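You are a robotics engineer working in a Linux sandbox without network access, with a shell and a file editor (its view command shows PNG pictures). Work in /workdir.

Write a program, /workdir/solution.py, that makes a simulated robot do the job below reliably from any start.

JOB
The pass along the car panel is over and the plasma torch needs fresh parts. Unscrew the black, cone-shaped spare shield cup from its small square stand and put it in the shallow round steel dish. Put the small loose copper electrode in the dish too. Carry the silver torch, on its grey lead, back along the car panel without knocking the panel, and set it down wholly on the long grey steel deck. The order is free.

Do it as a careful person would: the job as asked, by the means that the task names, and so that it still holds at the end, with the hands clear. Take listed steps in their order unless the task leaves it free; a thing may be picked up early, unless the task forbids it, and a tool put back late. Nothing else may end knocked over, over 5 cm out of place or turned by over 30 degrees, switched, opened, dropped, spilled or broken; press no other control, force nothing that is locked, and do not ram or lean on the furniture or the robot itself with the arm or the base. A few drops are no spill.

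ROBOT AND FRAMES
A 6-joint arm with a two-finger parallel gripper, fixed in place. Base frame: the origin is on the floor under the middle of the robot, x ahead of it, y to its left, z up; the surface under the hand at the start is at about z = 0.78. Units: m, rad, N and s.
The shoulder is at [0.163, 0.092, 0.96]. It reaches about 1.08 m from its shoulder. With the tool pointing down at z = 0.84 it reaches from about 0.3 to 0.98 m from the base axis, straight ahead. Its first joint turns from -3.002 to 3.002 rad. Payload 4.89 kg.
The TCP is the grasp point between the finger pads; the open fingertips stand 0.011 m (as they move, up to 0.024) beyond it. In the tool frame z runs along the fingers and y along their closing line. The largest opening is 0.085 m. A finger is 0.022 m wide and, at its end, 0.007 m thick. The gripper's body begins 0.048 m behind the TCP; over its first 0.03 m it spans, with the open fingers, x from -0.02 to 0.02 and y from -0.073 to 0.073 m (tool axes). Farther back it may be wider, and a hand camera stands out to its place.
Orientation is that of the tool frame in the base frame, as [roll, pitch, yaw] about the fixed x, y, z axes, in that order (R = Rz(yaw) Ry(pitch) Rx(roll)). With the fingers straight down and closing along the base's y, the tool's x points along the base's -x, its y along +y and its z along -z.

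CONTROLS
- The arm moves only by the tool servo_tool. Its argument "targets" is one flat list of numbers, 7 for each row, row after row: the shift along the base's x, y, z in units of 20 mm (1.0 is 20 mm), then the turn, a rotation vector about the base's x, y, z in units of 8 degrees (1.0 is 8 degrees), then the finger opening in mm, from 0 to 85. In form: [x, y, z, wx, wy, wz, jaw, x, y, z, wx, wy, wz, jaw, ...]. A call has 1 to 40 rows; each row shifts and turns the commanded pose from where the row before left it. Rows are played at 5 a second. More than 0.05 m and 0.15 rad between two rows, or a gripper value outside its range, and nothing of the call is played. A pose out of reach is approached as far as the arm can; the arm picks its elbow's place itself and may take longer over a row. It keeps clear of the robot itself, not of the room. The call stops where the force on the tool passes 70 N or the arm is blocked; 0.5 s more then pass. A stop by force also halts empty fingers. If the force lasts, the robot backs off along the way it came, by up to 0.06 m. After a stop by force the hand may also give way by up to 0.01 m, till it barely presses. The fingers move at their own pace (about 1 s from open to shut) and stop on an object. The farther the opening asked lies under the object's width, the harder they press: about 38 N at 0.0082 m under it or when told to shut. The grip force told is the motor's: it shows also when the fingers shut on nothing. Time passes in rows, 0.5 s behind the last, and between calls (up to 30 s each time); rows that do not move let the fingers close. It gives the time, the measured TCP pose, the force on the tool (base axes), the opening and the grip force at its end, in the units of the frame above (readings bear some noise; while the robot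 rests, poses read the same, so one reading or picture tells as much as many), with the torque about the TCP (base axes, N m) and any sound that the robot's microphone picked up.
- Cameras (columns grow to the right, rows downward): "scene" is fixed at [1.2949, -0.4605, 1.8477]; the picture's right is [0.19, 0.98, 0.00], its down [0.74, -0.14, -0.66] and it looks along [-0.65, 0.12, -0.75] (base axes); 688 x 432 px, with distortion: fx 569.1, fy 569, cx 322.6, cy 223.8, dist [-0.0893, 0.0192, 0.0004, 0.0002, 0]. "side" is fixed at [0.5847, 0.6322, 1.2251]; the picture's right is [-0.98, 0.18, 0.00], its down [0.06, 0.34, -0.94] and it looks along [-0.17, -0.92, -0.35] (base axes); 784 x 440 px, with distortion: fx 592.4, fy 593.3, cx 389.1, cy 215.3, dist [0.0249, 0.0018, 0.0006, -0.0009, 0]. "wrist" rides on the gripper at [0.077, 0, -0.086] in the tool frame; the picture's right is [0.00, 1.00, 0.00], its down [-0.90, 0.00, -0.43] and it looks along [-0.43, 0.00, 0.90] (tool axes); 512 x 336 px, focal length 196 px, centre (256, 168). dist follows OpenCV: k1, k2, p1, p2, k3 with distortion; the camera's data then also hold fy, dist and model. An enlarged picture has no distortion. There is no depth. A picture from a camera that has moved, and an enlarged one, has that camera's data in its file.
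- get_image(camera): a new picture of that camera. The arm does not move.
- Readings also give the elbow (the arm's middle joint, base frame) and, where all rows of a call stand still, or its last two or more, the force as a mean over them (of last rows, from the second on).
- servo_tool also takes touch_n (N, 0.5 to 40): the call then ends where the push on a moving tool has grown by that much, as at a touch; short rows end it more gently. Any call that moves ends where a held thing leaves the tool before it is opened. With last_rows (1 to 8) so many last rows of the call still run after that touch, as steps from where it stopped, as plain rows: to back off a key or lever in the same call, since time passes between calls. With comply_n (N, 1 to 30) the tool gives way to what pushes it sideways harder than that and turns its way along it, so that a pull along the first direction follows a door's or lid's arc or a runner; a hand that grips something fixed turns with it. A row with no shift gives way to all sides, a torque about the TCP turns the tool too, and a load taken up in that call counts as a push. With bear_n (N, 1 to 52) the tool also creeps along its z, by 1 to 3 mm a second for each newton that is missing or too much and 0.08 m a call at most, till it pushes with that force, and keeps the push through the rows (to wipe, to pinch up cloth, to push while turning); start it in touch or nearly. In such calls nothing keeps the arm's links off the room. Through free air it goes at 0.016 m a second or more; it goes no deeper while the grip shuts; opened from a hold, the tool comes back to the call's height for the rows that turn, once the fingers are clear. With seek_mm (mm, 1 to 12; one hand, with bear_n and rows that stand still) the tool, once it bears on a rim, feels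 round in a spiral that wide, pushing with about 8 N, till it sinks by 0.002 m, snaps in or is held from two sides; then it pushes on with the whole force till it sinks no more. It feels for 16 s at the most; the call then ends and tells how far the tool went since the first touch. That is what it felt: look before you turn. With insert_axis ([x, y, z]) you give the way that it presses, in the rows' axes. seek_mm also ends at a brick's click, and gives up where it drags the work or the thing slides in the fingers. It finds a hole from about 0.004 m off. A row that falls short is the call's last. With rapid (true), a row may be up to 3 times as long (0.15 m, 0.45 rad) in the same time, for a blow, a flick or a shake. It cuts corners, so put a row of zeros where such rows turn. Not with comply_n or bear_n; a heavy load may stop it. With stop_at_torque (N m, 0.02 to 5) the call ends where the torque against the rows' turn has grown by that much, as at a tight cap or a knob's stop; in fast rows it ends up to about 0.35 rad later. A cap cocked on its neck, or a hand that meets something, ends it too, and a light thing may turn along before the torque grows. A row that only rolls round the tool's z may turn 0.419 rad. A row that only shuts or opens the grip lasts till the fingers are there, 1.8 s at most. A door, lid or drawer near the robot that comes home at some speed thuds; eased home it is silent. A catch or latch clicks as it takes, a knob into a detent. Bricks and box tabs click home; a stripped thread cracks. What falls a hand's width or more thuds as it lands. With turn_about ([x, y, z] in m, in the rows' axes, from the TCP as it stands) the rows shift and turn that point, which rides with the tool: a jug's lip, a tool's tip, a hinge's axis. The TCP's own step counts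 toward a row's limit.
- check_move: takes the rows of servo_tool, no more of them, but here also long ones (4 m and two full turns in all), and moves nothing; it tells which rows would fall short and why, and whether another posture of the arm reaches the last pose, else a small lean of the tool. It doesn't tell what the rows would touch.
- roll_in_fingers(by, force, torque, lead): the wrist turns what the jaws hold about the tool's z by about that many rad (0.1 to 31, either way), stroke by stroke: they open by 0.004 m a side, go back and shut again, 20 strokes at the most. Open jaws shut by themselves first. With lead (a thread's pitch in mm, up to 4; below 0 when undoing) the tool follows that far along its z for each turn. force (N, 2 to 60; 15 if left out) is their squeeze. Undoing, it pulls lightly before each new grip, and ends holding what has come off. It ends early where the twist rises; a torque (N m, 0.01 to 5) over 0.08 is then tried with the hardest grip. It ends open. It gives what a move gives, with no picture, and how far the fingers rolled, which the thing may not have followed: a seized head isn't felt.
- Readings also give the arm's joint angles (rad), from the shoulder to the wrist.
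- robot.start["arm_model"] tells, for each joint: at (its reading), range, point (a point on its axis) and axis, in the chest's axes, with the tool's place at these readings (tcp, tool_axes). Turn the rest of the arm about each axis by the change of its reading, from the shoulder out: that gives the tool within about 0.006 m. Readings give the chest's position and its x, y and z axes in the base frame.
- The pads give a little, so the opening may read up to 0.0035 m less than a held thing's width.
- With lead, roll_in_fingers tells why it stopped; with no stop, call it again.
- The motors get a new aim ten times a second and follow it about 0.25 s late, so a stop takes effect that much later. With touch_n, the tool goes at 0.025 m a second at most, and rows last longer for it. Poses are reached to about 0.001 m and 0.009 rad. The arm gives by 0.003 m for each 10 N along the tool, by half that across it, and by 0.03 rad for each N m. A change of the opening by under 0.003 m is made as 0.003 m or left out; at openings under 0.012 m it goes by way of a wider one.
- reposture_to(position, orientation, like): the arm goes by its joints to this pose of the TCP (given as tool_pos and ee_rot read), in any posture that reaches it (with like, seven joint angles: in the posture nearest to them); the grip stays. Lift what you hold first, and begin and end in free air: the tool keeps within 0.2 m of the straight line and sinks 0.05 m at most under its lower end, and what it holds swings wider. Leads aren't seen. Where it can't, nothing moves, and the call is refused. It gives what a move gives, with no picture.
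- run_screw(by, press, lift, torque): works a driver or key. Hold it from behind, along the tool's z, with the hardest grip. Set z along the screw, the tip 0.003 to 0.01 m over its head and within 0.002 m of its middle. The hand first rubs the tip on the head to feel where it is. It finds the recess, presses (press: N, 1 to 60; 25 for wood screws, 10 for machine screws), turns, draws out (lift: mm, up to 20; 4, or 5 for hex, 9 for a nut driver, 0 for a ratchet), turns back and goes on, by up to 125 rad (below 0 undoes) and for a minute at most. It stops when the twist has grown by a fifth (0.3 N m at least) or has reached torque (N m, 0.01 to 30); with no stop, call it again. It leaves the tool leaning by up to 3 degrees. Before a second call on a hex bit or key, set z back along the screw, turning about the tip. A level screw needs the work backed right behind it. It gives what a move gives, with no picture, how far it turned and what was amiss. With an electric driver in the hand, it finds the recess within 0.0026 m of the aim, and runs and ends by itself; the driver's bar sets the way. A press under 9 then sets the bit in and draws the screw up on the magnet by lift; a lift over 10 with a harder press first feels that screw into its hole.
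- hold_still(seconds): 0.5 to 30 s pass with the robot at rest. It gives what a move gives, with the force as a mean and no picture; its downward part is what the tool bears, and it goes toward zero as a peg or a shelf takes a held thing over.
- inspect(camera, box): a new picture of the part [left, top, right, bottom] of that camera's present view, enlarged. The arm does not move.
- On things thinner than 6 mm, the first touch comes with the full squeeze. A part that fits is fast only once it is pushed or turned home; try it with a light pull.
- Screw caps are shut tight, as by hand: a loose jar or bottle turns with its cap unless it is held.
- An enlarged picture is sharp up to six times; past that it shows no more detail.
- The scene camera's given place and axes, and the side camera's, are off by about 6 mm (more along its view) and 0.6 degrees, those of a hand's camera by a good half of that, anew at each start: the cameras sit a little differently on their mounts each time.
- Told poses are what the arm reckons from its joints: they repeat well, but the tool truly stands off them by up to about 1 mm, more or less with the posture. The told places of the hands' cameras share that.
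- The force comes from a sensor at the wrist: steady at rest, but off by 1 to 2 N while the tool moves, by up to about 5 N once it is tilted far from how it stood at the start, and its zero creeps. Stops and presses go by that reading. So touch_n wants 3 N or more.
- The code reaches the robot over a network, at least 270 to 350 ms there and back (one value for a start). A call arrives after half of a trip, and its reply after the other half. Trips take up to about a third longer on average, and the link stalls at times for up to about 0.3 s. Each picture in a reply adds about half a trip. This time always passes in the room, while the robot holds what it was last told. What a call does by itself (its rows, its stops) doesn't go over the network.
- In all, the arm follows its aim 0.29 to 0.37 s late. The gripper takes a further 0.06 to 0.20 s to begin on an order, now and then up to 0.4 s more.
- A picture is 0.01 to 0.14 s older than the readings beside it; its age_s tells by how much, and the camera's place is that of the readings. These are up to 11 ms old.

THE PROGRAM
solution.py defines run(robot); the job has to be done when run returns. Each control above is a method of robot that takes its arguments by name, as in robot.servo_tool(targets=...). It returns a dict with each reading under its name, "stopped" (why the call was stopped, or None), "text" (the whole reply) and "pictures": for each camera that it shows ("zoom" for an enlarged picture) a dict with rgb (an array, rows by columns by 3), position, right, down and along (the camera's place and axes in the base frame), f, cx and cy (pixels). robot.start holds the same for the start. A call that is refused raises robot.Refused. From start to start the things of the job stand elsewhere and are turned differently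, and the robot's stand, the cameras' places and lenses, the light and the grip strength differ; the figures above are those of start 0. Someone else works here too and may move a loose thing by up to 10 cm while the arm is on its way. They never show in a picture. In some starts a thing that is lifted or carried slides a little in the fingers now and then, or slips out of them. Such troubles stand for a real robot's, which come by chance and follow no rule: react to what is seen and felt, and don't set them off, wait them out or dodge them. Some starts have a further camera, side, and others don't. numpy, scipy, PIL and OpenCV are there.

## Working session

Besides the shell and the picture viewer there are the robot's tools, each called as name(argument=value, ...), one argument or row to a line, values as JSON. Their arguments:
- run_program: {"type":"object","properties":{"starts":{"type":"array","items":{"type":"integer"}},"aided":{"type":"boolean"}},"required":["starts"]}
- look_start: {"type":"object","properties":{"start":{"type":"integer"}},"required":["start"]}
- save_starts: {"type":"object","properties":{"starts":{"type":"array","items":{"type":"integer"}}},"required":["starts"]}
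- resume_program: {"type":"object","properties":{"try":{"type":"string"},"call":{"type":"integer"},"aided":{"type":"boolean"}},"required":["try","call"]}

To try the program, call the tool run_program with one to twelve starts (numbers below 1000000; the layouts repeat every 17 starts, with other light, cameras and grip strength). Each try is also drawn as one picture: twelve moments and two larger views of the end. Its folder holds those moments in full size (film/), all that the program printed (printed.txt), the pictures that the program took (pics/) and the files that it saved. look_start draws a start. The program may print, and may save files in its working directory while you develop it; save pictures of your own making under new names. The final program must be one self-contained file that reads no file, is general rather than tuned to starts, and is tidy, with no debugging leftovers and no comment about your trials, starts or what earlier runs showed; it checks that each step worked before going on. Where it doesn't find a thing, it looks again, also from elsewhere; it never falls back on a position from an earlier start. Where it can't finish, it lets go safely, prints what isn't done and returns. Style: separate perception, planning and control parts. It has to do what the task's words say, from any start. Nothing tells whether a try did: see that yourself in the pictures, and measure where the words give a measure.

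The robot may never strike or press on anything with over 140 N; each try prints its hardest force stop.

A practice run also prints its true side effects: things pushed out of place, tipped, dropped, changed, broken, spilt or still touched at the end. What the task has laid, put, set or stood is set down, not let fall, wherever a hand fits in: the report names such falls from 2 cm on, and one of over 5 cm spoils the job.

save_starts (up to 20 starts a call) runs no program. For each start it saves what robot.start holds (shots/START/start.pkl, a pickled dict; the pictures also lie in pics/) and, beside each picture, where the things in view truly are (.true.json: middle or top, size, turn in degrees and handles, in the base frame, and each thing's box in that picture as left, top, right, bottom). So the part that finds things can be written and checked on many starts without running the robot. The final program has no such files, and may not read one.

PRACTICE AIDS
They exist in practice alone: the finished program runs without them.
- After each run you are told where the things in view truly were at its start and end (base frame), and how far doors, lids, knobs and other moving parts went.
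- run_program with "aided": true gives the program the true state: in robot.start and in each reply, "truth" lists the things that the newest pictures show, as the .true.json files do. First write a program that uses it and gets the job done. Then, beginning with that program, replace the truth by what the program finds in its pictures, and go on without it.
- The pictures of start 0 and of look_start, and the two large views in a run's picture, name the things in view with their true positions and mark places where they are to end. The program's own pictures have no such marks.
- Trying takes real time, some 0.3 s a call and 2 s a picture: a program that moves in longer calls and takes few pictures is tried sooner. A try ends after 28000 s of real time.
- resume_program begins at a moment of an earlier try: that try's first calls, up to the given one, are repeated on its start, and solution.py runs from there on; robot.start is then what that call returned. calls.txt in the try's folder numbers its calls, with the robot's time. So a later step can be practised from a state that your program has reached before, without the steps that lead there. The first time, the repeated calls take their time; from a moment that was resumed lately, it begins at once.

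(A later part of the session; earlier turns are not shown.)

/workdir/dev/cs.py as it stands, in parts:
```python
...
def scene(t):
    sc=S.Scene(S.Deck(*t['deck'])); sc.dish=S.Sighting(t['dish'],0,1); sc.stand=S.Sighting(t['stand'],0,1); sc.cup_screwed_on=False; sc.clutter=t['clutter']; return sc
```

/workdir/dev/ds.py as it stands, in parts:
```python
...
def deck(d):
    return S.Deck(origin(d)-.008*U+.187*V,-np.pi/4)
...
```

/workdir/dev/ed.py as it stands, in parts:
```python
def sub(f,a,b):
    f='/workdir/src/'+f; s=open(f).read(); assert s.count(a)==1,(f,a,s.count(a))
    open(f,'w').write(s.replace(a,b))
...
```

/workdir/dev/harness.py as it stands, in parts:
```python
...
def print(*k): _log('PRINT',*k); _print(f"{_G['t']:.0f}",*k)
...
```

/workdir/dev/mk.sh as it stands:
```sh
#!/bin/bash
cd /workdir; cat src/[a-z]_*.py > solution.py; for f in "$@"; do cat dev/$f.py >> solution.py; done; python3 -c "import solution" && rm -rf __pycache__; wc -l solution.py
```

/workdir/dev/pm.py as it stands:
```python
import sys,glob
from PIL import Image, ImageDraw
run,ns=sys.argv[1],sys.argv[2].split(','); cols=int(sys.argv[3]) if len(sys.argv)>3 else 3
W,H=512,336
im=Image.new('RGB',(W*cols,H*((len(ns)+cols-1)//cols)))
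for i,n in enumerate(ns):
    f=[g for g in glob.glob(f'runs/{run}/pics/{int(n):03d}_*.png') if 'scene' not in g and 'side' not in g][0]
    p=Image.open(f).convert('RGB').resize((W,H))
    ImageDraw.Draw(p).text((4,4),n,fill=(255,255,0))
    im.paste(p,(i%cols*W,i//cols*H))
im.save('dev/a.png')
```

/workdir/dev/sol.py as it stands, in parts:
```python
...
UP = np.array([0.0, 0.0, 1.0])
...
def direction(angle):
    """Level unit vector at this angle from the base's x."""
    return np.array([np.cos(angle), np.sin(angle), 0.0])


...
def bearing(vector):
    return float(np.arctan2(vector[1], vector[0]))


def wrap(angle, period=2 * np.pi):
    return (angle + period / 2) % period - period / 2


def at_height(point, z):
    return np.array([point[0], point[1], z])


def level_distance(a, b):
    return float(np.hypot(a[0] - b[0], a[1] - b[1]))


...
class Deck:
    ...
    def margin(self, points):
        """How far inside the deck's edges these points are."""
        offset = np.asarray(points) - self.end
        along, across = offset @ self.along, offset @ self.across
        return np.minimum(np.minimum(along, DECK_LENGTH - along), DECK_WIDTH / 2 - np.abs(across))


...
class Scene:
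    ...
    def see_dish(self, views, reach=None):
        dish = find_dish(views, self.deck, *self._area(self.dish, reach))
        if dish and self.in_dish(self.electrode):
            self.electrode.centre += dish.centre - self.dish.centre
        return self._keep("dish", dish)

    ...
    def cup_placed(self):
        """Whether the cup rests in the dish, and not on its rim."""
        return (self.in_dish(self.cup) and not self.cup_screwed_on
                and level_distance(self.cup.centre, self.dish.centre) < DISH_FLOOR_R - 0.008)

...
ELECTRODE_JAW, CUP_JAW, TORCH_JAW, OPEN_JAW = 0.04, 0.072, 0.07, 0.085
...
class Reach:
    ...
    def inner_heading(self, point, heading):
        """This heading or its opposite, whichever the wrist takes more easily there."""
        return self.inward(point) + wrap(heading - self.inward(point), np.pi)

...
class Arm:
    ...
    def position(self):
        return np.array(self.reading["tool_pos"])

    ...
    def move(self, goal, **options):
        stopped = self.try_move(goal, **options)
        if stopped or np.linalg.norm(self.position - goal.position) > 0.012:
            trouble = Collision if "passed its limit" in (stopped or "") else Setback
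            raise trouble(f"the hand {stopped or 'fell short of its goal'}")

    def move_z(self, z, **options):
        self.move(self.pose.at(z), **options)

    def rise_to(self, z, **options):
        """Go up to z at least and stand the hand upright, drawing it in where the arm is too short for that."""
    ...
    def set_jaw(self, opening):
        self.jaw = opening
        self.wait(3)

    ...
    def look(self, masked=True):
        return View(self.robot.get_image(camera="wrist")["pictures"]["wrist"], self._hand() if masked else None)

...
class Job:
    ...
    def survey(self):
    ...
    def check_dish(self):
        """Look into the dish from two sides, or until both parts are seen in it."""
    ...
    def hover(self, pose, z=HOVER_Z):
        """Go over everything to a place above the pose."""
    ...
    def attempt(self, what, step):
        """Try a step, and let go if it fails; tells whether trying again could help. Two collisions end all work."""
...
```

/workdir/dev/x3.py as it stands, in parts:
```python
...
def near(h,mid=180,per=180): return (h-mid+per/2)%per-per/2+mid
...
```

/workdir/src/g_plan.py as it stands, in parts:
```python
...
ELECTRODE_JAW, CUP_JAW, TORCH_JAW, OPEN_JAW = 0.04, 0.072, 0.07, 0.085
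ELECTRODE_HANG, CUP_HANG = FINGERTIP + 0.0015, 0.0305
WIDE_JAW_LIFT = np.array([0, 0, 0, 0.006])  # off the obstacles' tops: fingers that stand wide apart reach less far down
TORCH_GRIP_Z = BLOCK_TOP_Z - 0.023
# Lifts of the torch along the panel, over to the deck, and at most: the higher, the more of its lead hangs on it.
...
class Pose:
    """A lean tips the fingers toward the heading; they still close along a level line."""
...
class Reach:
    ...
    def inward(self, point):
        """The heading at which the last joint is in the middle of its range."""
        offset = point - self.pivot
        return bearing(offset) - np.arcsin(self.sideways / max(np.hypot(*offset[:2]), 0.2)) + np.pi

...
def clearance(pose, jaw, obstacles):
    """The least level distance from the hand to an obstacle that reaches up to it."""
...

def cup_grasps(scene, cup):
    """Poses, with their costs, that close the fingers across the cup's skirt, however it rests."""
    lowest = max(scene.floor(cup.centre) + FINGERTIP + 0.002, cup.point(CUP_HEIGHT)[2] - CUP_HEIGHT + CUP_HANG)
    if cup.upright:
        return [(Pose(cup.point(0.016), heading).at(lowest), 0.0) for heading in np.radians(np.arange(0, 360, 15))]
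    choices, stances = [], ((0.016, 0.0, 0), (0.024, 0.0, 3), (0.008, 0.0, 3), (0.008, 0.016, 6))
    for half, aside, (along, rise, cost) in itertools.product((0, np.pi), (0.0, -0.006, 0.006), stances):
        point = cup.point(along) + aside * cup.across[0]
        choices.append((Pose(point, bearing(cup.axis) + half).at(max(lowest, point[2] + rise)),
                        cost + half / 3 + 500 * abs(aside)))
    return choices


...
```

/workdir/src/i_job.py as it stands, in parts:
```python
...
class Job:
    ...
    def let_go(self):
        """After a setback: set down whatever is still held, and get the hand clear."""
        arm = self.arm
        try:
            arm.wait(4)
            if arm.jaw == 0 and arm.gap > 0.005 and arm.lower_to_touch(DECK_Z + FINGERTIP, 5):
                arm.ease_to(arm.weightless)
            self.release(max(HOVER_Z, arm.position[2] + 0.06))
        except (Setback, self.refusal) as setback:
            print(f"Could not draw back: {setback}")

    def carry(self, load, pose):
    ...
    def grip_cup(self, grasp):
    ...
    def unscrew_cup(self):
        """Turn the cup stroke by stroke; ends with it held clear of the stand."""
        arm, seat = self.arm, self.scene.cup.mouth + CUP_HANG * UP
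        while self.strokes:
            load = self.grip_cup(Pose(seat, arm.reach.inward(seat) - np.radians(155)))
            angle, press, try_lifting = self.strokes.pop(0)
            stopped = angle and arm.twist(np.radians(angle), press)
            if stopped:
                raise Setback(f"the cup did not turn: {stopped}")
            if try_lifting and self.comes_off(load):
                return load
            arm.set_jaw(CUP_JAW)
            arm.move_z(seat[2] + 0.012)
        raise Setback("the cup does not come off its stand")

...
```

```bash
cd /workdir && cat dev/ed.py && python3 - <<'E'
import sys; sys.path.insert(0,'dev')
from ed import sub
sub('g_plan.py','''def cup_grasps(scene, cup):''','''def plan_stroke(scene, reach):
    """The grasp for unscrewing, wound back as far as the neighbours allow, and the turn (degrees) that it leaves."""
    seat, obstacles = scene.cup.mouth + CUP_HANG * UP, scene.obstacles("cup", "stand")
    choices = [(Pose(seat, reach.inward(seat) + np.radians(start)), STROKE_END - start)
               for start in range(STROKE_START, 0, 10)]
    return max(choices, key=lambda choice: min(clearance(choice[0], CUP_JAW, obstacles), 0.002))


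def cup_grasps(scene, cup):''')
sub('g_plan.py','''TORCH_GRIP_Z = BLOCK''','''STROKE_START, STROKE_END = -155, 137  # degrees from the middle of the last joint's range
TORCH_GRIP_Z = BLOCK''')
sub('i_job.py','''        arm, seat = self.arm, self.scene.cup.mouth + CUP_HANG * UP
        while self.strokes:
            load = self.grip_cup(Pose(seat, arm.reach.inward(seat) - np.radians(155)))
            angle, press, try_lifting = self.strokes.pop(0)
''','''        arm = self.arm
        grasp, longest = plan_stroke(self.scene, arm.reach)
        while self.strokes:
            load = self.grip_cup(grasp)
            angle, press, try_lifting = self.strokes.pop(0)
            if angle > longest:
                self.strokes.insert(0, (angle - longest, press, try_lifting))
                angle, try_lifting = longest, False
''')
sub('i_job.py','''            arm.move_z(seat[2] + 0.012)
''','''            arm.move_z(grasp.position[2] + 0.012)
''')
E
cat dev/harness.py; cat dev/awk.py | head -60
```

```text
def sub(f,a,b):
    f='/workdir/src/'+f; s=open(f).read(); assert s.count(a)==1,(f,a,s.count(a))
    open(f,'w').write(s.replace(a,b))
def between(f,a,b,new):
    f='/workdir/src/'+f; s=open(f).read(); i=s.index(a); j=s.index(b,i) if b else len(s)
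    open(f,'w').write(s[:i]+new+s[j:])


# ======== dev harness ========
import time as _time, pickle as _pickle, functools as _ft, traceback as _tb
_print=print
_T={}; _G={'n':0,'o':None,'t':0}
_U=np.array([1,-1,0])/2**.5; _V=np.array([1,1,0])/2**.5
def _log(*k):
    with open('log.txt','a') as f: _print(f"{_G['t']:6.1f}",*k,file=f)
def print(*k): _log('PRINT',*k); _print(f"{_G['t']:.0f}",*k)
def _uv(p):
    p=np.array(p,float)-(_G['o'] if _G['o'] is not None else 0); return f'({p@_U:.3f},{p@_V:.3f},{p[2]:.4f})'
_NAMES={'electrode':'spare electrode','dish':'steel parts dish','cup':'spare shield cup','stand':'left cup stand','torch':'plasma torch'}
class _Robot:
    def __init__(s,r):
        s._r=r; s.start=r.start; s.Refused=r.Refused; s._upd(r.start); s.last=r.start
        if 'plasma torch' in _T: _G['o']=np.array(_T['plasma torch']['centre'])*[1,1,0]+[0.1057,0.6007,0]
    def _upd(s,r):
        for t in r.get('truth',[]): _T[t['name']]=t
    def __getattr__(s,name):
        def call(**kw):
            r=getattr(s._r,name)(**kw); s._upd(r)
            if 'tool_pos' in r:
                _G['t']=r['time']; s.last=r
                ex=[x for x in r['text'].split('\n') if x.split(':')[0] not in ('time','tool_pos','ee_rot','ft_force','ft_torque','finger_gap','grip_force','joint angles','elbow','chest position','chest axes','mean force',"joints allow a turn about the tool's z of")]
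                h=np.degrees(bearing(Rotation.from_euler('xyz',r['ee_rot']).apply([1,0,0])))
                _log('   .',len(kw.get('targets',[]))//7,{k:v for k,v in kw.items() if k!='targets'} or '',_uv(r['tool_pos']),f'h{h:.0f}',r.get('mean force',r['ft_force']),'tz',r['ft_torque'][2],'gap',r['finger_gap'],r['grip_force'],[e[:130] for e in ex] or '')
            else:
                _G['n']+=1; _log('   pic',_G['n'],name)
                _pickle.dump(dict(pictures=r['pictures'],T=dict(_T),gap=s.last['finger_gap'],tool=(np.array(s.last['tool_pos']),Rotation.from_euler('xyz',s.last['ee_rot']).as_matrix())),open(f"{_G['n']:02d}_p.pkl",'wb'))
            return r
        return call
def _desc(x,key=None):
    if isinstance(x,(Sighting,Cup)):
        c=x.centre; s=_uv(c)+(f' a{np.degrees(x.angle):.0f}' if isinstance(x,Sighting) else ' up' if x.upright else f' lying{np.degrees(bearing(x.axis)):.0f}')+f' s{x.score:.2f}'
        t=_T.get(_NAMES.get(key))
        if t:
            tc=np.array(t['centre'])-(.021*direction(np.radians(t['yaw']-90)) if key=='torch' else 0); s+=f" err{level_distance(tc,c)*1e3:.1f} [true {_uv(t['centre'])} y{t['yaw']} t{t['tilt']}]"
        return s
    if isinstance(x,Pose): return _uv(x.position)+f' h{np.degrees(x.heading):.0f}'
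    if isinstance(x,Nudge): return f'{x.kind} {np.linalg.norm(x.shift):.3f} '+_uv(x.start.position)+' -> '+_uv(x.result.point(0.0375))
    if isinstance(x,TorchRoute): return ' '.join(_desc(p) for p in x.poses)
    if isinstance(x,Deck): return _uv(x.end)+f' {np.degrees(x.angle):.1f}'
    if isinstance(x,np.ndarray): return str(x.shape)
    return str(x)[:100]
def _wrap(f,key):
    @_ft.wraps(f)
    def g(*a,**k):
        t=_time.process_time(); r=f(*a,**k); _log(' ',f.__name__,_desc(r,key),f'{_time.process_time()-t:.1f}s'); return r
    return g
for _n,_k in dict(find_dish='dish',find_stand='stand',find_cup='cup',find_electrode='electrode',find_torch='torch',find_block='torch',find_deck=None,fit_deck_edges=None,find_clutter=None,plan_electrode_grasp=None,plan_cup_grasp=None,plan_cup_nudge=None,plan_drop=None,plan_torch_route=None).items():
    globals()[_n]=_wrap(globals()[_n],_k)
def _wrapm(f):
    def g(s,*a,**k):
        _log(f.__name__,*[x for x in a if isinstance(x,str)]); return f(s,*a,**k)
    return g
for _n in ('survey','search','check_dish','let_go','put_in_dish','move_electrode','locate_cup','grip_cup','nudge_cup','comes_off','move_cup','move_torch','check_torch','grip_torch','set_torch_down'):
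    if hasattr(Job,_n): setattr(Job,_n,_wrapm(getattr(Job,_n)))
_run=run
def run(robot):
    try: _run(_Robot(robot))
    except Exception: _log(_tb.format_exc()); _print(_tb.format_exc()[-900:])


def _awk(robot):
    job=Job(robot); arm=job.arm; job.survey(); sc=job.scene
    rng=np.random.default_rng(int(abs(robot.start['pictures']['wrist']['rgb'].sum()))%100000)
    job.attempt('el',job.move_electrode)
    load=job.take_cup(); sc.cup=None
    P=lambda u,v:_G['o']+u*_U+v*_V
    def room(p):
        o=sc.obstacles('cup'); return (np.hypot(*(o[:,:2]-p[:2]).T)-o[:,2]).min()
    def free(r,us=(0.1,0.5),vs=(0.05,0.33)):
        for _ in range(2000):
            p=P(rng.uniform(*us),rng.uniform(*vs))
            if room(p)>r: return p
        return p
    def true(): return np.array(_T['spare shield cup']['centre']),_T['spare shield cup']['tilt']
    def take(kind):
        for i in range(4):
            sc.cup=None if i==0 else sc.cup
            try:
                l=job.take_cup()
                if l is None: print(kind,'in dish'); raise SystemExit
                _log('RESULT',kind,'ok',i); sc.cup=None; return l
            except Setback as e: print(kind,e); job.let_go()
        raise SystemExit
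    p=free(0.14,(0.3,0.5),(0.17,0.22)); job.carry(load,Pose(p,arm.reach.inward(p)+np.pi-0.4))
    arm.move(Pose(at_height(p,0.87),arm.heading,0.9)); arm.move_z(0.823); arm.set_jaw(OPEN_JAW); arm.wait(5); arm.move_z(0.95); arm.rise_to(1.0)
    load=take('plain')
    def beside(centre,r,aa=None):
        for _ in range(300):
            a=rng.uniform(0,7) if aa is None else aa+rng.uniform(-.2,.2); p=centre+r*direction(a)
            if sc.deck.margin(p)>0.06 and room(p)>0.026 and room(p+0.05*direction(a))>0.05: return p,a+np.pi/2*rng.choice([-1,1])+rng.uniform(-.3,.3),-direction(a)
    tape=_T.get('tape measure')
    places=[('dish',beside(sc.dish.centre,0.125)),('tape',tape and beside(np.array(tape['centre']),0.09,np.radians(-55))),('stand',beside(sc.stand.centre,0.09)),
            ('slats',(P(0.345,-0.045),np.radians(rng.choice([45,-135])+rng.uniform(-15,15)),_U))]
    for kind,pl in places:
        if not pl: continue
        p,a,toward=pl
        try:
            h=a if load.ahead>0 else a+np.pi
            if arm.reach.spare_roll(Pose(p,h))<0: h+=0.35; a+=0.35
            job.carry(load,Pose(p,h)); arm.move_z(0.83,touch_n=5); arm.lower_to_touch(0.80,4); job.release(0.93)
            sc.cup=Cup.lying(p+0.004*direction(a),a,0.78)
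            for i in range(3 if kind=='tape' else 2):
                job.locate_cup(); before=true()[0]
                rest,shift=plan_cup_roll(sc,arm.reach)
                if shift@toward<0: rest.position=rest.position+shift*0.014/0.036; shift=-shift
                job.hover(rest); arm.set_jaw(0); arm.move_z(rest.position[2]+0.012,touch_n=4)
                if arm.lower_to_touch(rest.position[2]-0.012,3): arm.play([(shift/9,np.zeros(3))]*9,bear_n=4)
                arm.rise_to(HOVER_Z,speed=0.05); arm.set_jaw(OPEN_JAW); arm.look(); _log('ROLLED',kind,_uv(before),_uv(true()[0]))
        except Setback as e: print('placing',kind,e); job.let_go()
        load=take(kind)
    job.attempt('put',lambda:job.put_in_dish(load)); arm.rise_to(1.1)
def _run(r):
    try: _awk(r)
    except SystemExit: pass
```

```bash
cd /workdir && cat dev/drag.py; cat dev/summ.py | head -30
```

```text
def _drag(robot):
    job=Job(robot); arm=job.arm; job.survey(); sc=job.scene
    sc.cup_screwed_on=False; sc.cup=None; sc.stand=Sighting(np.array(_T['left cup stand']['centre']),0,1)
    def true(): return np.array(_T['spare shield cup']['centre'])
    for kind,turn in (('press',np.pi),('press',0),('push',np.pi),('push',0),('press',2.4),('press',0.7),('push',2.6),('push',0.5)):
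        job.locate_cup(); cup=sc.cup; b=bearing(cup.axis); way=direction(b+turn); before=true()
        lip=cup.mouth+CUP_R*cup.across[1]
        if kind=='press':
            rest=Pose(lip+FINGERTIP*UP+0.002*direction(b),arm.reach.inner_heading(lip,b+np.pi/2))
            job.hover(rest); arm.set_jaw(0); arm.move_z(rest.position[2]+0.012,touch_n=4)
            t=arm.lower_to_touch(rest.position[2]-0.012,3); z=arm.position[2]
            r=arm.play([(0.05*way/12,np.zeros(3))]*12,bear_n=3)
        else:
            rest=Pose(lip+(FINGERTIP-0.008)*UP-(0.02 if abs(turn)<1.5 else 0.035)*way,arm.reach.inner_heading(lip,b+np.pi/2))
            job.hover(rest); arm.set_jaw(0); t=arm.try_move(rest,touch_n=4); z=arm.position[2]
            r=arm.try_move(Pose(rest.position+0.062*way,rest.heading),touch_n=8)
        z2=arm.position[2]
        arm.rise_to(HOVER_Z+0.05,speed=0.05); arm.set_jaw(OPEN_JAW); arm.look(); d=true()-before
        job.locate_cup()
        print(kind,turn,f'z {z:.4f} {z2:.4f}',str(r)[:30],'moved',np.round([d@direction(b),d@cup.across[0],d[2]],3),'yaw',round(np.degrees(wrap(bearing(sc.cup.axis)-b))))
_run=_drag
import pickle,json,glob,numpy as np
for i in range(17):
    s=pickle.load(open(f'shots/{i}/start.pkl','rb'))
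    print('==',i,s['tool_pos'],s['ee_rot'],list(s['pictures']), s['pictures']['scene']['position'], s['pictures']['scene']['rgb'].shape, s['pictures']['scene']['f'], s['pictures']['wrist']['rgb'].shape, s['pictures']['wrist']['f'],s['arm_model']['point'][0])
    T={}
    for f in glob.glob(f'shots/{i}/pics/*.true.json'):
        for t in json.load(open(f))['things']: T[t['name']]=t
    for n,t in sorted(T.items()):
        print('   ',n,t.get('centre',t.get('top')),t.get('size'),t.get('yaw'),t.get('tilt'),t.get('foot_top_z'))
```

```bash
cd /workdir && cat > dev/near.py <<'E'


def _near(robot):
    job=Job(robot); arm=job.arm; job.survey(); sc=job.scene
    rng=np.random.default_rng(int(abs(robot.start['pictures']['wrist']['rgb'].sum()))%100000)
    job.attempt('el',job.move_electrode)
    st=np.array(_T['left cup stand']['centre']); sa=np.radians(_T['left cup stand']['yaw']); d=sc.dish.centre
    now=bearing(d-st); best=None
    for _ in range(300):
        a=now+rng.uniform(-1.3,1.3); r=0.10
        while True:
            p=st+r*direction(a); q=np.abs([(p-st)@direction(sa),(p-st)@direction(sa+np.pi/2)])-0.035
            if np.linalg.norm(np.maximum(q,0))>0.075: break
            r+=0.001
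        o=sc.obstacles('cup','stand','dish','electrode')
        if sc.deck.margin(p)>0.075 and r<0.117 and (np.hypot(*(o[:,:2]-p[:2]).T)-o[:,2]).min(initial=1)>0.08: best=p; break
    if best is None: print('no place'); return
    out=direction((a+now)/2 if abs(a-now)<1.5 else a); g=at_height(d+0.071*out,0.829)
    pose=Pose(g,arm.reach.inner_heading(g,bearing(out)+np.pi/2))
    job.hover(pose); arm.set_jaw(0.03); arm.move(pose,touch_n=6); arm.set_jaw(0)
    for c in (st+0.17*direction((a+now)/2),st+0.15*direction(a),best):
        arm.move(Pose(at_height(c+0.071*out,0.8295),pose.heading),speed=0.04)
    arm.set_jaw(0.02); arm.rise_to(0.96); arm.set_jaw(OPEN_JAW)
    job.hover(Pose(best,arm.heading),1.0); sc.see_dish([arm.look()]); job.check_dish()
    d0=np.array(_T['steel parts dish']['centre'])
    print('dish at',round(level_distance(d0,st),3),'bearing from inward',round(np.degrees(wrap(bearing(d0-st)-arm.reach.inward(st)))),'longest',plan_stroke(sc,arm.reach)[1])
    for i in range(3):
        if sc.cup_placed() or not job.attempt('cup',job.move_cup): break
    arm.rise_to(1.1); arm.look()
    print('placed',sc.cup_placed(),'dish moved',round(level_distance(d0,np.array(_T['steel parts dish']['centre'])),4),'stand',np.round(np.array(_T['left cup stand']['centre'])-st,3),_T['left cup stand']['yaw']-np.degrees(sa))
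_run=_near
E
dev/mk.sh harness near
```

```text
1852 solution.py
```

run_program(
  starts=[0,1,2,3,5,12],
  aided=true,
)

```text
start 0: the program ran to its end; ended at 243 s after 111 calls; force stops 0; side effects: parts dish was pushed out of place; picture: runs/054_start0/film.png
truly, at the start (base frame, m): left cup stand middle [0.624, -0.083, 0.797], turned 135.0 degrees; spare shield cup middle [0.624, -0.083, 0.84], turned 135.0 degrees; steel parts dish middle [0.481, 0.054, 0.801], turned -135.0 degrees; spare electrode middle [0.789, -0.247, 0.785], turned -92.0 degrees; plasma torch middle [0.227, -0.636, 0.871], turned 133.0 degrees; steel deck top [1.068, -0.502, 0.78], turned 135.0 degrees; near right strap nut middle [0.527, -0.465, 0.812], turned 135.0 degrees; near right strap middle [0.554, -0.466, 0.805], turned to -0.0 degrees (shut 0.0, open 50.0); shield cup middle [0.309, -0.558, 0.809], turned 133.0 degrees
truly, at the end (base frame, m): left cup stand middle [0.625, -0.083, 0.797], turned 135.0 degrees; spare shield cup middle [0.515, -0.002, 0.831], turned -7.0 degrees; steel parts dish middle [0.525, -0.021, 0.801], turned -131.0 degrees; spare electrode middle [0.564, -0.027, 0.799], turned -101.0 degrees; plasma torch middle [0.227, -0.636, 0.871], turned 133.0 degrees; steel deck top [1.068, -0.502, 0.78], turned 135.0 degrees; tape measure middle [0.571, 0.154, 0.813], turned -145.0 degrees
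truly, parts that move: near right strap turns from 0 (shut) to 50 (open) degrees: -0 at the start, -0 to -0 on the way, -0 at the end
145 dish at 0.117 bearing from inward -10 longest 292
243 placed True dish moved 0.0 stand [0.001 0.    0.   ] 0.0

start 1: the program ran to its end; ended at 221 s after 105 calls; force stops 0; side effects: none; picture: runs/054_start1/film.png
truly, at the start (base frame, m): left cup stand middle [0.668, -0.039, 0.797], turned 135.0 degrees; spare shield cup middle [0.668, -0.039, 0.84], turned 135.0 degrees; steel parts dish middle [0.766, 0.053, 0.801], turned -49.0 degrees; spare electrode middle [0.83, -0.194, 0.785], turned -134.0 degrees; plasma torch middle [0.262, -0.6, 0.871], turned 133.0 degrees; steel deck top [1.103, -0.467, 0.78], turned 135.0 degrees; tape measure middle [0.615, 0.198, 0.813], turned -145.0 degrees
truly, at the end (base frame, m): left cup stand middle [0.668, -0.04, 0.797], turned 136.0 degrees; spare shield cup middle [0.721, 0.074, 0.831], turned -4.0 degrees; steel parts dish middle [0.729, 0.059, 0.801], turned -48.0 degrees; spare electrode middle [0.758, 0.034, 0.799], turned -131.0 degrees; plasma torch middle [0.262, -0.6, 0.871], turned 133.0 degrees; tape measure middle [0.615, 0.198, 0.813], turned -145.0 degrees
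truly, parts that move: near right strap turns from 0 (shut) to 50 (open) degrees: -0 at the start, -0 to -0 on the way, -0 at the end
128 dish at 0.115 bearing from inward -106 longest 292
220 placed True dish moved 0.0 stand [ 0.    -0.001  0.   ] 1.0

start 2: the program ran to its end; ended at 207 s after 99 calls; force stops 0; side effects: parts dish was pushed out of place; picture: runs/054_start2/film.png
truly, at the start (base frame, m): left cup stand middle [0.608, -0.212, 0.797], turned 135.0 degrees; spare shield cup middle [0.608, -0.212, 0.84], turned 135.0 degrees; steel parts dish middle [0.74, -0.008, 0.801], turned 44.0 degrees; spare electrode middle [0.841, -0.084, 0.785], turned -169.0 degrees; plasma torch middle [0.227, -0.636, 0.871], turned 133.0 degrees; steel deck top [1.068, -0.502, 0.78], turned 135.0 degrees; shield cup middle [0.309, -0.558, 0.809], turned 133.0 degrees; near right strap nut middle [0.527, -0.465, 0.812], turned 135.0 degrees; near right strap middle [0.554, -0.466, 0.805], turned to -0.0 degrees (shut 0.0, open 50.0)
truly, at the end (base frame, m): left cup stand middle [0.607, -0.212, 0.797], turned 135.0 degrees; spare shield cup middle [0.712, -0.14, 0.831], turned -5.0 degrees; steel parts dish middle [0.713, -0.153, 0.801], turned 36.0 degrees; spare electrode middle [0.732, -0.188, 0.799], turned -153.0 degrees; plasma torch middle [0.227, -0.636, 0.871], turned 133.0 degrees; steel deck top [1.068, -0.502, 0.78], turned 135.0 degrees; tape measure middle [0.555, 0.025, 0.813], turned -145.0 degrees
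truly, parts that move: near right strap turns from 0 (shut) to 50 (open) degrees: -0 at the start, -0 to -0 on the way, -0 at the end
117 dish at 0.118 bearing from inward -116 longest 292
206 placed True dish moved 0.0022 stand [-0.001  0.     0.   ] 0.0

start 3: the program ran to its end; ended at 230 s after 105 calls; force stops 0; side effects: parts dish was pushed out of place; picture: runs/054_start3/film.png
truly, at the start (base frame, m): left cup stand middle [0.607, -0.1, 0.797], turned 135.0 degrees; spare shield cup middle [0.607, -0.1, 0.84], turned 135.0 degrees; steel parts dish middle [0.798, 0.037, 0.801], turned -40.0 degrees; spare electrode middle [0.772, -0.241, 0.785], turned -31.0 degrees; plasma torch middle [0.262, -0.6, 0.871], turned 133.0 degrees; steel deck top [1.103, -0.467, 0.78], turned 135.0 degrees; near right strap nut middle [0.562, -0.429, 0.812], turned 135.0 degrees; near right strap middle [0.589, -0.43, 0.805], turned to -0.0 degrees (shut 0.0, open 50.0)
truly, at the end (base frame, m): left cup stand middle [0.607, -0.1, 0.797], turned 135.0 degrees; spare shield cup middle [0.677, -0.027, 0.831], turned 113.0 degrees; steel parts dish middle [0.684, -0.012, 0.801], turned -44.0 degrees; spare electrode middle [0.703, 0.012, 0.799], turned -34.0 degrees; plasma torch middle [0.262, -0.6, 0.871], turned 133.0 degrees; tape measure middle [0.554, 0.137, 0.813], turned -145.0 degrees
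truly, parts that move: near right strap turns from 0 (shut) to 50 (open) degrees: -0 at the start, -0 to -0 on the way, -0 at the end; near left strap turns from 0 (shut) to 50 (open) degrees: 0 at the start, 0 to 0 on the way, 0 at the end
132 dish at 0.114 bearing from inward -107 longest 292
229 placed True dish moved 0.0028 stand [0. 0. 0.] 0.0

start 5: the program ran to its end; ended at 292 s after 136 calls; force stops 0; side effects: parts dish was pushed out of place; spare shield cup was let fall 3 cm into its place; picture: runs/054_start5/film.png
truly, at the start (base frame, m): left cup stand middle [0.671, -0.204, 0.797], turned 135.0 degrees; spare shield cup middle [0.671, -0.204, 0.84], turned 135.0 degrees; steel parts dish middle [0.678, -0.042, 0.801], turned 135.0 degrees; spare electrode middle [0.918, -0.239, 0.785], turned 179.0 degrees; plasma torch middle [0.298, -0.636, 0.871], turned 133.0 degrees; steel deck top [1.138, -0.502, 0.78], turned 135.0 degrees; tape measure middle [0.618, 0.033, 0.813], turned -145.0 degrees
truly, at the end (base frame, m): left cup stand middle [0.67, -0.204, 0.797], turned 135.0 degrees; spare shield cup middle [0.73, -0.118, 0.831], turned 1.0 degrees; steel parts dish middle [0.757, -0.123, 0.801], turned 134.0 degrees; spare electrode middle [0.757, -0.164, 0.799], turned 178.0 degrees; plasma torch middle [0.298, -0.636, 0.871], turned 133.0 degrees; steel deck top [1.138, -0.502, 0.78], turned 135.0 degrees; tape measure middle [0.618, 0.033, 0.813], turned -145.0 degrees
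truly, parts that move: near right strap turns from 0 (shut) to 50 (open) degrees: -0 at the start, -0 to -0 on the way, -0 at the end
136 dish at 0.114 bearing from inward -106 longest 282
252 While trying to cup: the hand stopped in row 4: the held thing left the tool; the commanded pose is now the measured one.
292 placed True dish moved 0.0042 stand [-0.001  0.     0.   ] 0.0

start 12: the program ran to its end; ended at 240 s after 121 calls; force stops 0; side effects: parts dish was pushed out of place; picture: runs/054_start12/film.png
truly, at the start (base frame, m): left cup stand middle [0.646, -0.179, 0.797], turned 135.0 degrees; spare shield cup middle [0.646, -0.179, 0.84], turned 135.0 degrees; steel parts dish middle [0.653, -0.016, 0.801], turned 135.0 degrees; spare electrode middle [0.782, -0.03, 0.785], turned 95.0 degrees; plasma torch middle [0.298, -0.636, 0.871], turned 133.0 degrees; steel deck top [1.138, -0.502, 0.78], turned 135.0 degrees; near right strap nut middle [0.598, -0.465, 0.812], turned 135.0 degrees
truly, at the end (base frame, m): left cup stand middle [0.645, -0.178, 0.797], turned 135.0 degrees; spare shield cup middle [0.697, -0.085, 0.831], turned -6.0 degrees; steel parts dish middle [0.714, -0.081, 0.801], turned 139.0 degrees; spare electrode middle [0.756, -0.073, 0.799], turned 100.0 degrees; plasma torch middle [0.298, -0.636, 0.871], turned 133.0 degrees; steel deck top [1.138, -0.502, 0.78], turned 135.0 degrees; tape measure middle [0.592, 0.058, 0.813], turned -145.0 degrees
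truly, parts that move: near right strap turns from 0 (shut) to 50 (open) degrees: -0 at the start, -0 to -0 on the way, -0 at the end
114 dish at 0.119 bearing from inward -95 longest 282
240 placed True dish moved 0.0 stand [-0.001  0.001  0.   ] 0.0
```

```bash
cd /workdir && grep -n "left the tool" -B14 -A3 runs/054_start5/log.txt | cut -c1-190 | tail -22; python3 - <<'E'
s=open('dev/near.py').read()
s=s.replace("a=now+rng.uniform(-1.3,1.3); r=0.10","a=now+wrap(arm.reach.inward(st)+np.radians(rng.uniform(-68,-30))-now); r=0.10")
s=s.replace("r<0.117","r<0.122")
open('dev/near.py','w').write(s)
E
dev/mk.sh harness near
```

```text
147- 232.1    pic 22 get_image
148- 232.1   find_cup (0.311,0.077,0.8320) up s0.33 err8.5 [true (0.308,0.069,0.8420) y-16.0 t0] 0.1s
149- 235.1    . 3  (0.307,0.069,0.8333) h5 [0.22, 0.32, 0.06] tz 0.02 gap 0.0497 43.0 
150- 237.8    . 8 {'bear_n': 6} (0.307,0.069,0.8333) h5 [-1.07, 1.18, 5.93] tz 0.01 gap 0.0497 42.4 
151- 239.0    . 1 {'bear_n': 6} (0.308,0.069,0.8333) h14 [-1.2, 0.7, 6.4] tz 0.01 gap 0.0497 42.6 
152- 240.7    . 4  (0.308,0.069,0.8333) h15 [0.08, 0.14, 0.11] tz 0.05 gap 0.0497 42.8 
153- 240.7 comes_off
154- 242.5    . 4  (0.307,0.069,0.8470) h15 [0.5, 0.2, -1.3] tz 0.03 gap 0.0497 42.6 
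155- 244.2    . 3  (0.307,0.069,0.8470) h15 [0.26, 0.05, -1.31] tz 0.03 gap 0.0497 43.3 
156- 244.2 put_in_dish
157- 244.2   plan_drop (0.292,0.182,0.8235) h315 0.0s
158- 245.8    . 3  (0.307,0.069,0.8657) h15 [-0.1, 0.0, -1.4] tz 0.01 gap 0.0497 42.5 
159- 247.8    . 5  (0.302,0.109,0.8653) h18 [-0.5, -0.4, -1.7] tz 0.02 gap 0.0497 42.6 
160- 249.8    . 5  (0.296,0.149,0.8657) h21 [0.1, -0.1, -0.9] tz 0.04 gap 0.0497 42.6 
161: 251.7    . 4  (0.293,0.182,0.8665) h24 [0.8, 0.4, 1.0] tz 0.02 gap 0.0269 13.9 ['stopped in row 4: the held thing left the tool; the commanded pose is now the measured one']
162: 251.7 PRINT While trying to cup: the hand stopped in row 4: the held thing left the tool; the commanded pose is now the measured one.
163- 251.7 let_go
164- 253.5    . 4  (0.293,0.182,0.8664) h24 [0.15, 0.0, -0.18] tz 0.04 gap 0.0269 43.8 
165- 255.0    . 21 {'touch_n': 5} (0.293,0.182,0.8664) h24 [-0.2, 0.1, 0.3] tz 0.04 gap 0.0269 43.8 ["stopped in row 3: the force on the tool changed by as much as was asked; the commanded p
1852 solution.py
```

run_program(
  starts=[17,22,29,19],
  aided=true,
)

```text
start 17: the program ran to its end; ended at 282 s after 131 calls; force stops 0; side effects: parts dish was pushed out of place; picture: runs/055_start17/film.png
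truly, at the start (base frame, m): left cup stand middle [0.624, -0.083, 0.797], turned 135.0 degrees; spare shield cup middle [0.624, -0.083, 0.84], turned 135.0 degrees; steel parts dish middle [0.481, 0.054, 0.801], turned -135.0 degrees; spare electrode middle [0.789, -0.247, 0.785], turned -92.0 degrees; plasma torch middle [0.227, -0.636, 0.871], turned 133.0 degrees; steel deck top [1.068, -0.502, 0.78], turned 135.0 degrees; near right strap nut middle [0.527, -0.465, 0.812], turned 135.0 degrees; near right strap middle [0.554, -0.466, 0.805], turned to -0.0 degrees (shut 0.0, open 50.0); shield cup middle [0.309, -0.558, 0.809], turned 133.0 degrees
truly, at the end (base frame, m): left cup stand middle [0.625, -0.083, 0.797], turned 134.0 degrees; spare shield cup middle [0.542, 0.018, 0.831], turned 139.0 degrees; steel parts dish middle [0.553, 0.007, 0.801], turned -136.0 degrees; spare electrode middle [0.584, -0.003, 0.799], turned -108.0 degrees; plasma torch middle [0.227, -0.636, 0.871], turned 133.0 degrees; steel deck top [1.068, -0.502, 0.78], turned 135.0 degrees; tape measure middle [0.571, 0.154, 0.813], turned -145.0 degrees
truly, parts that move: near right strap turns from 0 (shut) to 50 (open) degrees: -0 at the start, -0 to -0 on the way, -0 at the end
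140 dish at 0.115 bearing from inward -30 longest 212
281 placed True dish moved 0.0 stand [0.001 0.    0.   ] -1.0

start 22: the program ran to its end; ended at 100 s after 45 calls; force stops 0; side effects: none; picture: runs/055_start22/film.png
truly, at the start (base frame, m): left cup stand middle [0.671, -0.204, 0.797], turned 135.0 degrees; spare shield cup middle [0.671, -0.204, 0.84], turned 135.0 degrees; steel parts dish middle [0.678, -0.042, 0.801], turned 135.0 degrees; spare electrode middle [0.918, -0.239, 0.785], turned 179.0 degrees; plasma torch middle [0.298, -0.636, 0.871], turned 133.0 degrees; steel deck top [1.138, -0.502, 0.78], turned 135.0 degrees; tape measure middle [0.618, 0.033, 0.813], turned -145.0 degrees
truly, at the end (base frame, m): left cup stand middle [0.671, -0.204, 0.797], turned 135.0 degrees; spare shield cup middle [0.671, -0.204, 0.84], turned 135.0 degrees; steel parts dish middle [0.678, -0.042, 0.801], turned 135.0 degrees; spare electrode middle [0.677, -0.077, 0.799], turned 179.0 degrees; plasma torch middle [0.298, -0.636, 0.871], turned 133.0 degrees; steel deck top [1.138, -0.502, 0.78], turned 135.0 degrees; tape measure middle [0.618, 0.033, 0.813], turned -145.0 degrees; near right strap middle [0.625, -0.466, 0.805], turned to -0.0 degrees (shut 0.0, open 50.0); near right strap nut middle [0.598, -0.465, 0.812], turned 135.0 degrees
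truly, parts that move: near right strap turns from 0 (shut) to 50 (open) degrees: -0 at the start, -0 to -0 on the way, -0 at the end
99 no place

start 29: the program ran to its end; ended at 77 s after 30 calls; force stops 0; side effects: none; picture: runs/055_start29/film.png
truly, at the start (base frame, m): left cup stand middle [0.646, -0.179, 0.797], turned 135.0 degrees; spare shield cup middle [0.646, -0.179, 0.84], turned 135.0 degrees; steel parts dish middle [0.653, -0.016, 0.801], turned 135.0 degrees; spare electrode middle [0.782, -0.03, 0.785], turned 95.0 degrees; plasma torch middle [0.298, -0.636, 0.871], turned 133.0 degrees; steel deck top [1.138, -0.502, 0.78], turned 135.0 degrees; tape measure middle [0.592, 0.058, 0.813], turned -145.0 degrees
truly, at the end (base frame, m): left cup stand middle [0.646, -0.179, 0.797], turned 135.0 degrees; spare shield cup middle [0.646, -0.179, 0.84], turned 135.0 degrees; steel parts dish middle [0.702, 0.003, 0.801], turned 132.0 degrees; spare electrode middle [0.782, -0.03, 0.785], turned 95.0 degrees; plasma torch middle [0.298, -0.636, 0.871], turned 133.0 degrees; steel deck top [1.138, -0.502, 0.78], turned 135.0 degrees; tape measure middle [0.591, 0.057, 0.813], turned -145.0 degrees
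truly, parts that move: near right strap turns from 0 (shut) to 50 (open) degrees: -0 at the start, -0 to -0 on the way, -0 at the end
60 While trying to el: the hand stopped in row 4: the force on the tool changed by as much as was asked; the commanded pose now lies on the row's line, as far along as the tool got.
Traceback (most recent call last):
  File "solution.py", line 1820, in run
    try: _run(_Robot(robot))
         ~~~~^^^^^^^^^^^^^^^
  File "solution.py", line 1841, in _near
    job.hover(pose); arm.set_jaw(0.03); arm.move(pose,touch_n=6); arm.set_jaw(0)
                                        ~~~~~~~~^^^^^^^^^^^^^^^^
  File "solution.py", line 1177, in move
    raise trouble(f"the hand {stopped or 'fell short of its goal'}")
<run_path>.Setback: the hand stopped in row 4: the force on the tool changed by as much as was asked; the commanded pose now lies on the row's line, as far along as the tool got

start 19: the program ran to its end; ended at 274 s after 124 calls; force stops 0; side effects: parts dish was pushed out of place; picture: runs/055_start19/film.png
truly, at the start (base frame, m): left cup stand middle [0.608, -0.212, 0.797], turned 135.0 degrees; spare shield cup middle [0.608, -0.212, 0.84], turned 135.0 degrees; steel parts dish middle [0.74, -0.008, 0.801], turned 44.0 degrees; spare electrode middle [0.841, -0.084, 0.785], turned -169.0 degrees; plasma torch middle [0.227, -0.636, 0.871], turned 133.0 degrees; steel deck top [1.068, -0.502, 0.78], turned 135.0 degrees; near right strap nut middle [0.527, -0.465, 0.812], turned 135.0 degrees; near right strap middle [0.554, -0.466, 0.805], turned to -0.0 degrees (shut 0.0, open 50.0); shield cup middle [0.309, -0.558, 0.809], turned 133.0 degrees
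truly, at the end (base frame, m): left cup stand middle [0.608, -0.212, 0.797], turned 135.0 degrees; spare shield cup middle [0.554, -0.08, 0.811], turned 27.0 degrees; steel parts dish middle [0.562, -0.096, 0.801], turned 43.0 degrees; spare electrode middle [0.577, -0.133, 0.799], turned -158.0 degrees; plasma torch middle [0.227, -0.636, 0.871], turned 133.0 degrees; steel deck top [1.068, -0.502, 0.78], turned 135.0 degrees; tape measure middle [0.546, 0.029, 0.813], turned -153.0 degrees
truly, parts that move: near right strap turns from 0 (shut) to 50 (open) degrees: -0 at the start, -0 to -0 on the way, -0 at the end
121 dish at 0.125 bearing from inward -34 longest 292
187 While trying to cup: the hand stopped in row 5: the held thing left the tool; the commanded pose is now the measured one.
274 placed True dish moved 0.0 stand [0. 0. 0.] 0.0
```

```bash
cd /workdir && grep -v "^ *[0-9.]*    pic" runs/055_start29/log.txt | sed -n 14,48p | cut -c1-230; python3 dev/pm.py 055_start29 $(ls runs/055_start29/pics/*.png | grep -v -e scene -e side | sed 's/.*\/0*\([0-9][0-9]*\)_.*/\1/' | tail -4 | paste -sd,) 4
```

```text
  46.4    . 10  (0.153,0.153,1.1389) h-136 [-0.5, -0.5, 1.1] tz -0.02 gap 0.0853 0.1 
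  46.4   fit_deck_edges (-0.006,0.192,0.0000) -45.5 1.0s
  46.4   find_dish (0.163,0.191,0.0000) a0 s0.68 err0.9 [true (0.163,0.190,0.8010) y135.0 t0] 0.2s
  46.4   find_cup (0.273,0.071,0.8320) up s0.67 err1.6 [true (0.273,0.070,0.8400) y135.0 t0] 0.4s
  46.4   find_stand (0.273,0.071,0.0000) a44 s0.68 err1.6 [true (0.273,0.070,0.7970) y135.0 t0] 0.0s
  46.4   find_electrode (0.266,0.271,0.7860) a11 s0.72 err1.9 [true (0.264,0.271,0.7850) y95.0 t2] 0.0s
  46.4   find_clutter (82, 4) 0.1s
  46.4 move_electrode
  46.4   plan_electrode_grasp (0.266,0.271,0.8055) h191 0.0s
  50.8    . 6  (0.266,0.271,1.1392) h-168 [0.1, -0.6, 0.8] tz 0.0 gap 0.0853 0.0 
  53.3    . 8  (0.266,0.271,0.9208) h-169 [0.4, 0.0, 1.0] tz -0.01 gap 0.0853 0.2 
  53.3   find_electrode (0.265,0.270,0.7860) a6 s0.92 err2.2 [true (0.264,0.271,0.7850) y95.0 t2] 0.0s
  53.3   plan_electrode_grasp (0.265,0.270,0.8055) h186 0.0s
  55.7    . 1  (0.266,0.269,0.9206) h-174 [-0.2, -0.2, 0.8] tz 0.0 gap 0.0405 0.1 
  60.2    . 4 {'touch_n': 6} (0.266,0.271,0.8442) h-174 [-1.0, 0.1, 3.4] tz 0.02 gap 0.0405 0.5 ["stopped in row 4: the force on the tool changed by as much as was asked; the commanded pose now lies on the row's line, as far alo"]
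  60.2 PRINT While trying to el: the hand stopped in row 4: the force on the tool changed by as much as was asked; the commanded pose now lies on the row's line, as far along as the tool got.
  60.2 let_go
  62.0    . 4  (0.265,0.270,0.8444) h-174 [0.84, -0.19, 3.54] tz -0.03 gap 0.0405 0.4 
  64.0    . 3  (0.265,0.270,0.8432) h-174 [0.42, -0.27, 1.35] tz 0.0 gap 0.0564 0.1 
  65.9    . 5  (0.265,0.270,0.9211) h-174 [-0.7, -0.4, 0.3] tz -0.02 gap 0.0564 0.1 
  67.9    . 3  (0.266,0.270,0.9209) h-174 [-0.87, -0.26, 0.57] tz -0.02 gap 0.0853 0.2 
  70.3    . 7  (0.102,0.228,0.9210) h-167 [-0.4, -0.6, 0.5] tz -0.01 gap 0.0853 0.1 
  72.7    . 3  (0.102,0.228,0.9209) h-167 [-0.35, -0.36, 0.41] tz -0.01 gap 0.0304 0.1 
  76.9    . 4 {'touch_n': 6} (0.102,0.229,0.8506) h-167 [-0.5, -0.2, 0.6] tz 0.0 gap 0.0304 0.1 ["stopped in row 4: the force on the tool changed by as much as was asked; the commanded pose now lies on the row's line, as far alo"]
  76.9 Traceback (most recent call last):
  File "solution.py", line 1820, in run
    try: _run(_Robot(robot))
         ~~~~^^^^^^^^^^^^^^^
  File "solution.py", line 1841, in _near
    job.hover(pose); arm.set_jaw(0.03); arm.move(pose,touch_n=6); arm.set_jaw(0)
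                                        ~~~~~~~~^^^^^^^^^^^^^^^^
  File "solution.py", line 1177, in move
    raise trouble(f"the hand {stopped or 'fell short of its goal'}")
<run_path>.Setback: the hand stopped in row 4: the force on the tool changed by as much as was asked; the commanded pose now lies on the row's line, as far along as the tool got
```

View /workdir/dev/a.png

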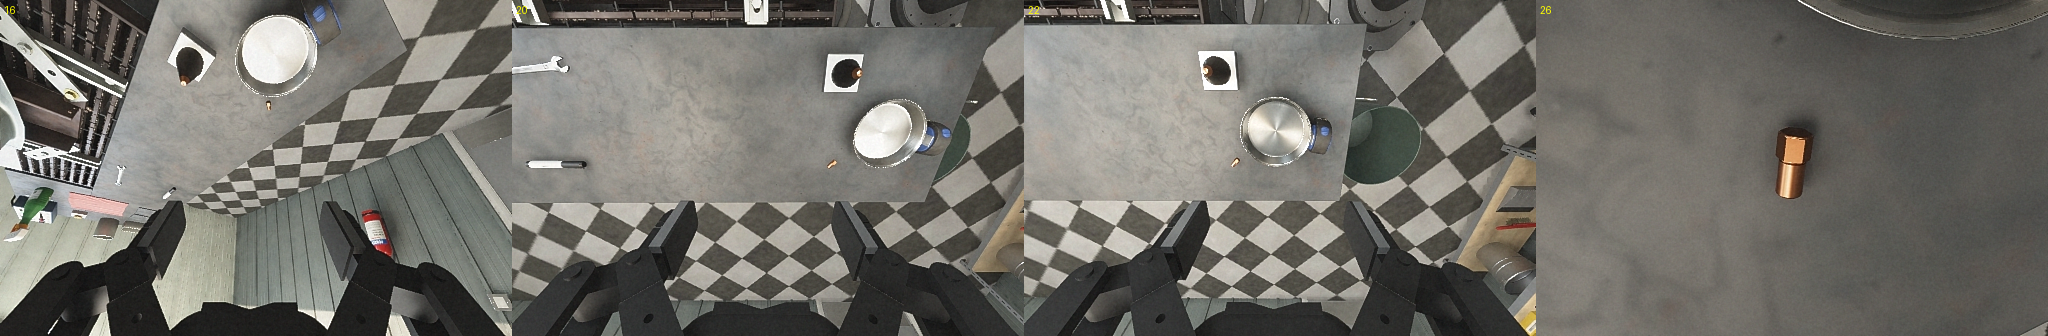

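```bash
cd /workdir && dev/mk.sh && awk 'length>120' solution.py | wc -l && cp solution.py dev/pure_056.py && diff dev/pure_051.py solution.py
```

```text
1759 solution.py
0
829a830
> STROKE_START, STROKE_END = -155, 137  # degrees from the middle of the last joint's range
973a975,982
> def plan_stroke(scene, reach):
>     """The grasp for unscrewing, wound back as far as the neighbours allow, and the turn (degrees) that it leaves."""
>     seat, obstacles = scene.cup.mouth + CUP_HANG * UP, scene.obstacles("cup", "stand")
>     choices = [(Pose(seat, reach.inward(seat) + np.radians(start)), STROKE_END - start)
>                for start in range(STROKE_START, 0, 10)]
>     return max(choices, key=lambda choice: min(clearance(choice[0], CUP_JAW, obstacles), 0.002))
> 
> 
1543c1552,1553
<         arm, seat = self.arm, self.scene.cup.mouth + CUP_HANG * UP
---
>         arm = self.arm
>         grasp, longest = plan_stroke(self.scene, arm.reach)
1545c1555
<             load = self.grip_cup(Pose(seat, arm.reach.inward(seat) - np.radians(155)))
---
>             load = self.grip_cup(grasp)
1546a1557,1559
>             if angle > longest:
>                 self.strokes.insert(0, (angle - longest, press, try_lifting))
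>                 angle, try_lifting = longest, False
1553c1566
<             arm.move_z(seat[2] + 0.012)
---
>             arm.move_z(grasp.position[2] + 0.012)
```

run_program(
  starts=[29,4007],
)

```text
start 29: the program ran to its end; ended at 307 s after 138 calls; force stops 0; side effects: none; picture: runs/056_start29/film.png
truly, at the start (base frame, m): left cup stand middle [0.646, -0.179, 0.797], turned 135.0 degrees; spare shield cup middle [0.646, -0.179, 0.84], turned 135.0 degrees; steel parts dish middle [0.653, -0.016, 0.801], turned 135.0 degrees; spare electrode middle [0.782, -0.03, 0.785], turned 95.0 degrees; plasma torch middle [0.298, -0.636, 0.871], turned 133.0 degrees; steel deck top [1.138, -0.502, 0.78], turned 135.0 degrees; tape measure middle [0.592, 0.058, 0.813], turned -145.0 degrees
truly, at the end (base frame, m): left cup stand middle [0.646, -0.178, 0.797], turned 135.0 degrees; spare shield cup middle [0.639, -0.002, 0.831], turned 25.0 degrees; steel parts dish middle [0.653, -0.016, 0.801], turned 135.0 degrees; spare electrode middle [0.693, -0.012, 0.799], turned 96.0 degrees; plasma torch middle [0.843, -0.223, 0.872], turned 121.0 degrees; steel deck top [1.138, -0.502, 0.78], turned 135.0 degrees; tape measure middle [0.592, 0.058, 0.813], turned -145.0 degrees; shield cup middle [0.941, -0.167, 0.81], turned 121.0 degrees
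truly, parts that move: near right strap turns from 0 (shut) to 50 (open) degrees: -0 at the start, -0 to -0 on the way, -0 at the end
Cup and electrode are in the dish, the torch is on the deck.

start 4007: the program ran to its end; ended at 332 s after 141 calls; force stops 0; side effects: none; picture: runs/056_start4007/film.png
truly, at the start (base frame, m): left cup stand middle [0.646, -0.179, 0.797], turned 135.0 degrees; spare shield cup middle [0.646, -0.179, 0.84], turned 135.0 degrees; steel parts dish middle [0.653, -0.016, 0.801], turned 135.0 degrees; spare electrode middle [0.782, -0.03, 0.785], turned 95.0 degrees; plasma torch middle [0.298, -0.636, 0.871], turned 133.0 degrees; steel deck top [1.138, -0.502, 0.78], turned 135.0 degrees; shield cup middle [0.379, -0.558, 0.809], turned 133.0 degrees; near right strap nut middle [0.598, -0.465, 0.812], turned 135.0 degrees; near right strap middle [0.625, -0.466, 0.805], turned to -0.0 degrees (shut 0.0, open 50.0)
truly, at the end (base frame, m): left cup stand middle [0.646, -0.179, 0.797], turned 135.0 degrees; spare shield cup middle [0.667, -0.006, 0.831], turned -72.0 degrees; steel parts dish middle [0.653, -0.016, 0.801], turned 135.0 degrees; spare electrode middle [0.619, -0.021, 0.799], turned 95.0 degrees; plasma torch middle [0.839, -0.218, 0.872], turned 121.0 degrees; steel deck top [1.138, -0.502, 0.78], turned 135.0 degrees; tape measure middle [0.592, 0.058, 0.813], turned -145.0 degrees; shield cup middle [0.937, -0.162, 0.81], turned 121.0 degrees
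truly, parts that move: near right strap turns from 0 (shut) to 50 (open) degrees: -0 at the start, -0 to -0 on the way, -0 at the end
Cup and electrode are in the dish, the torch is on the deck.
```

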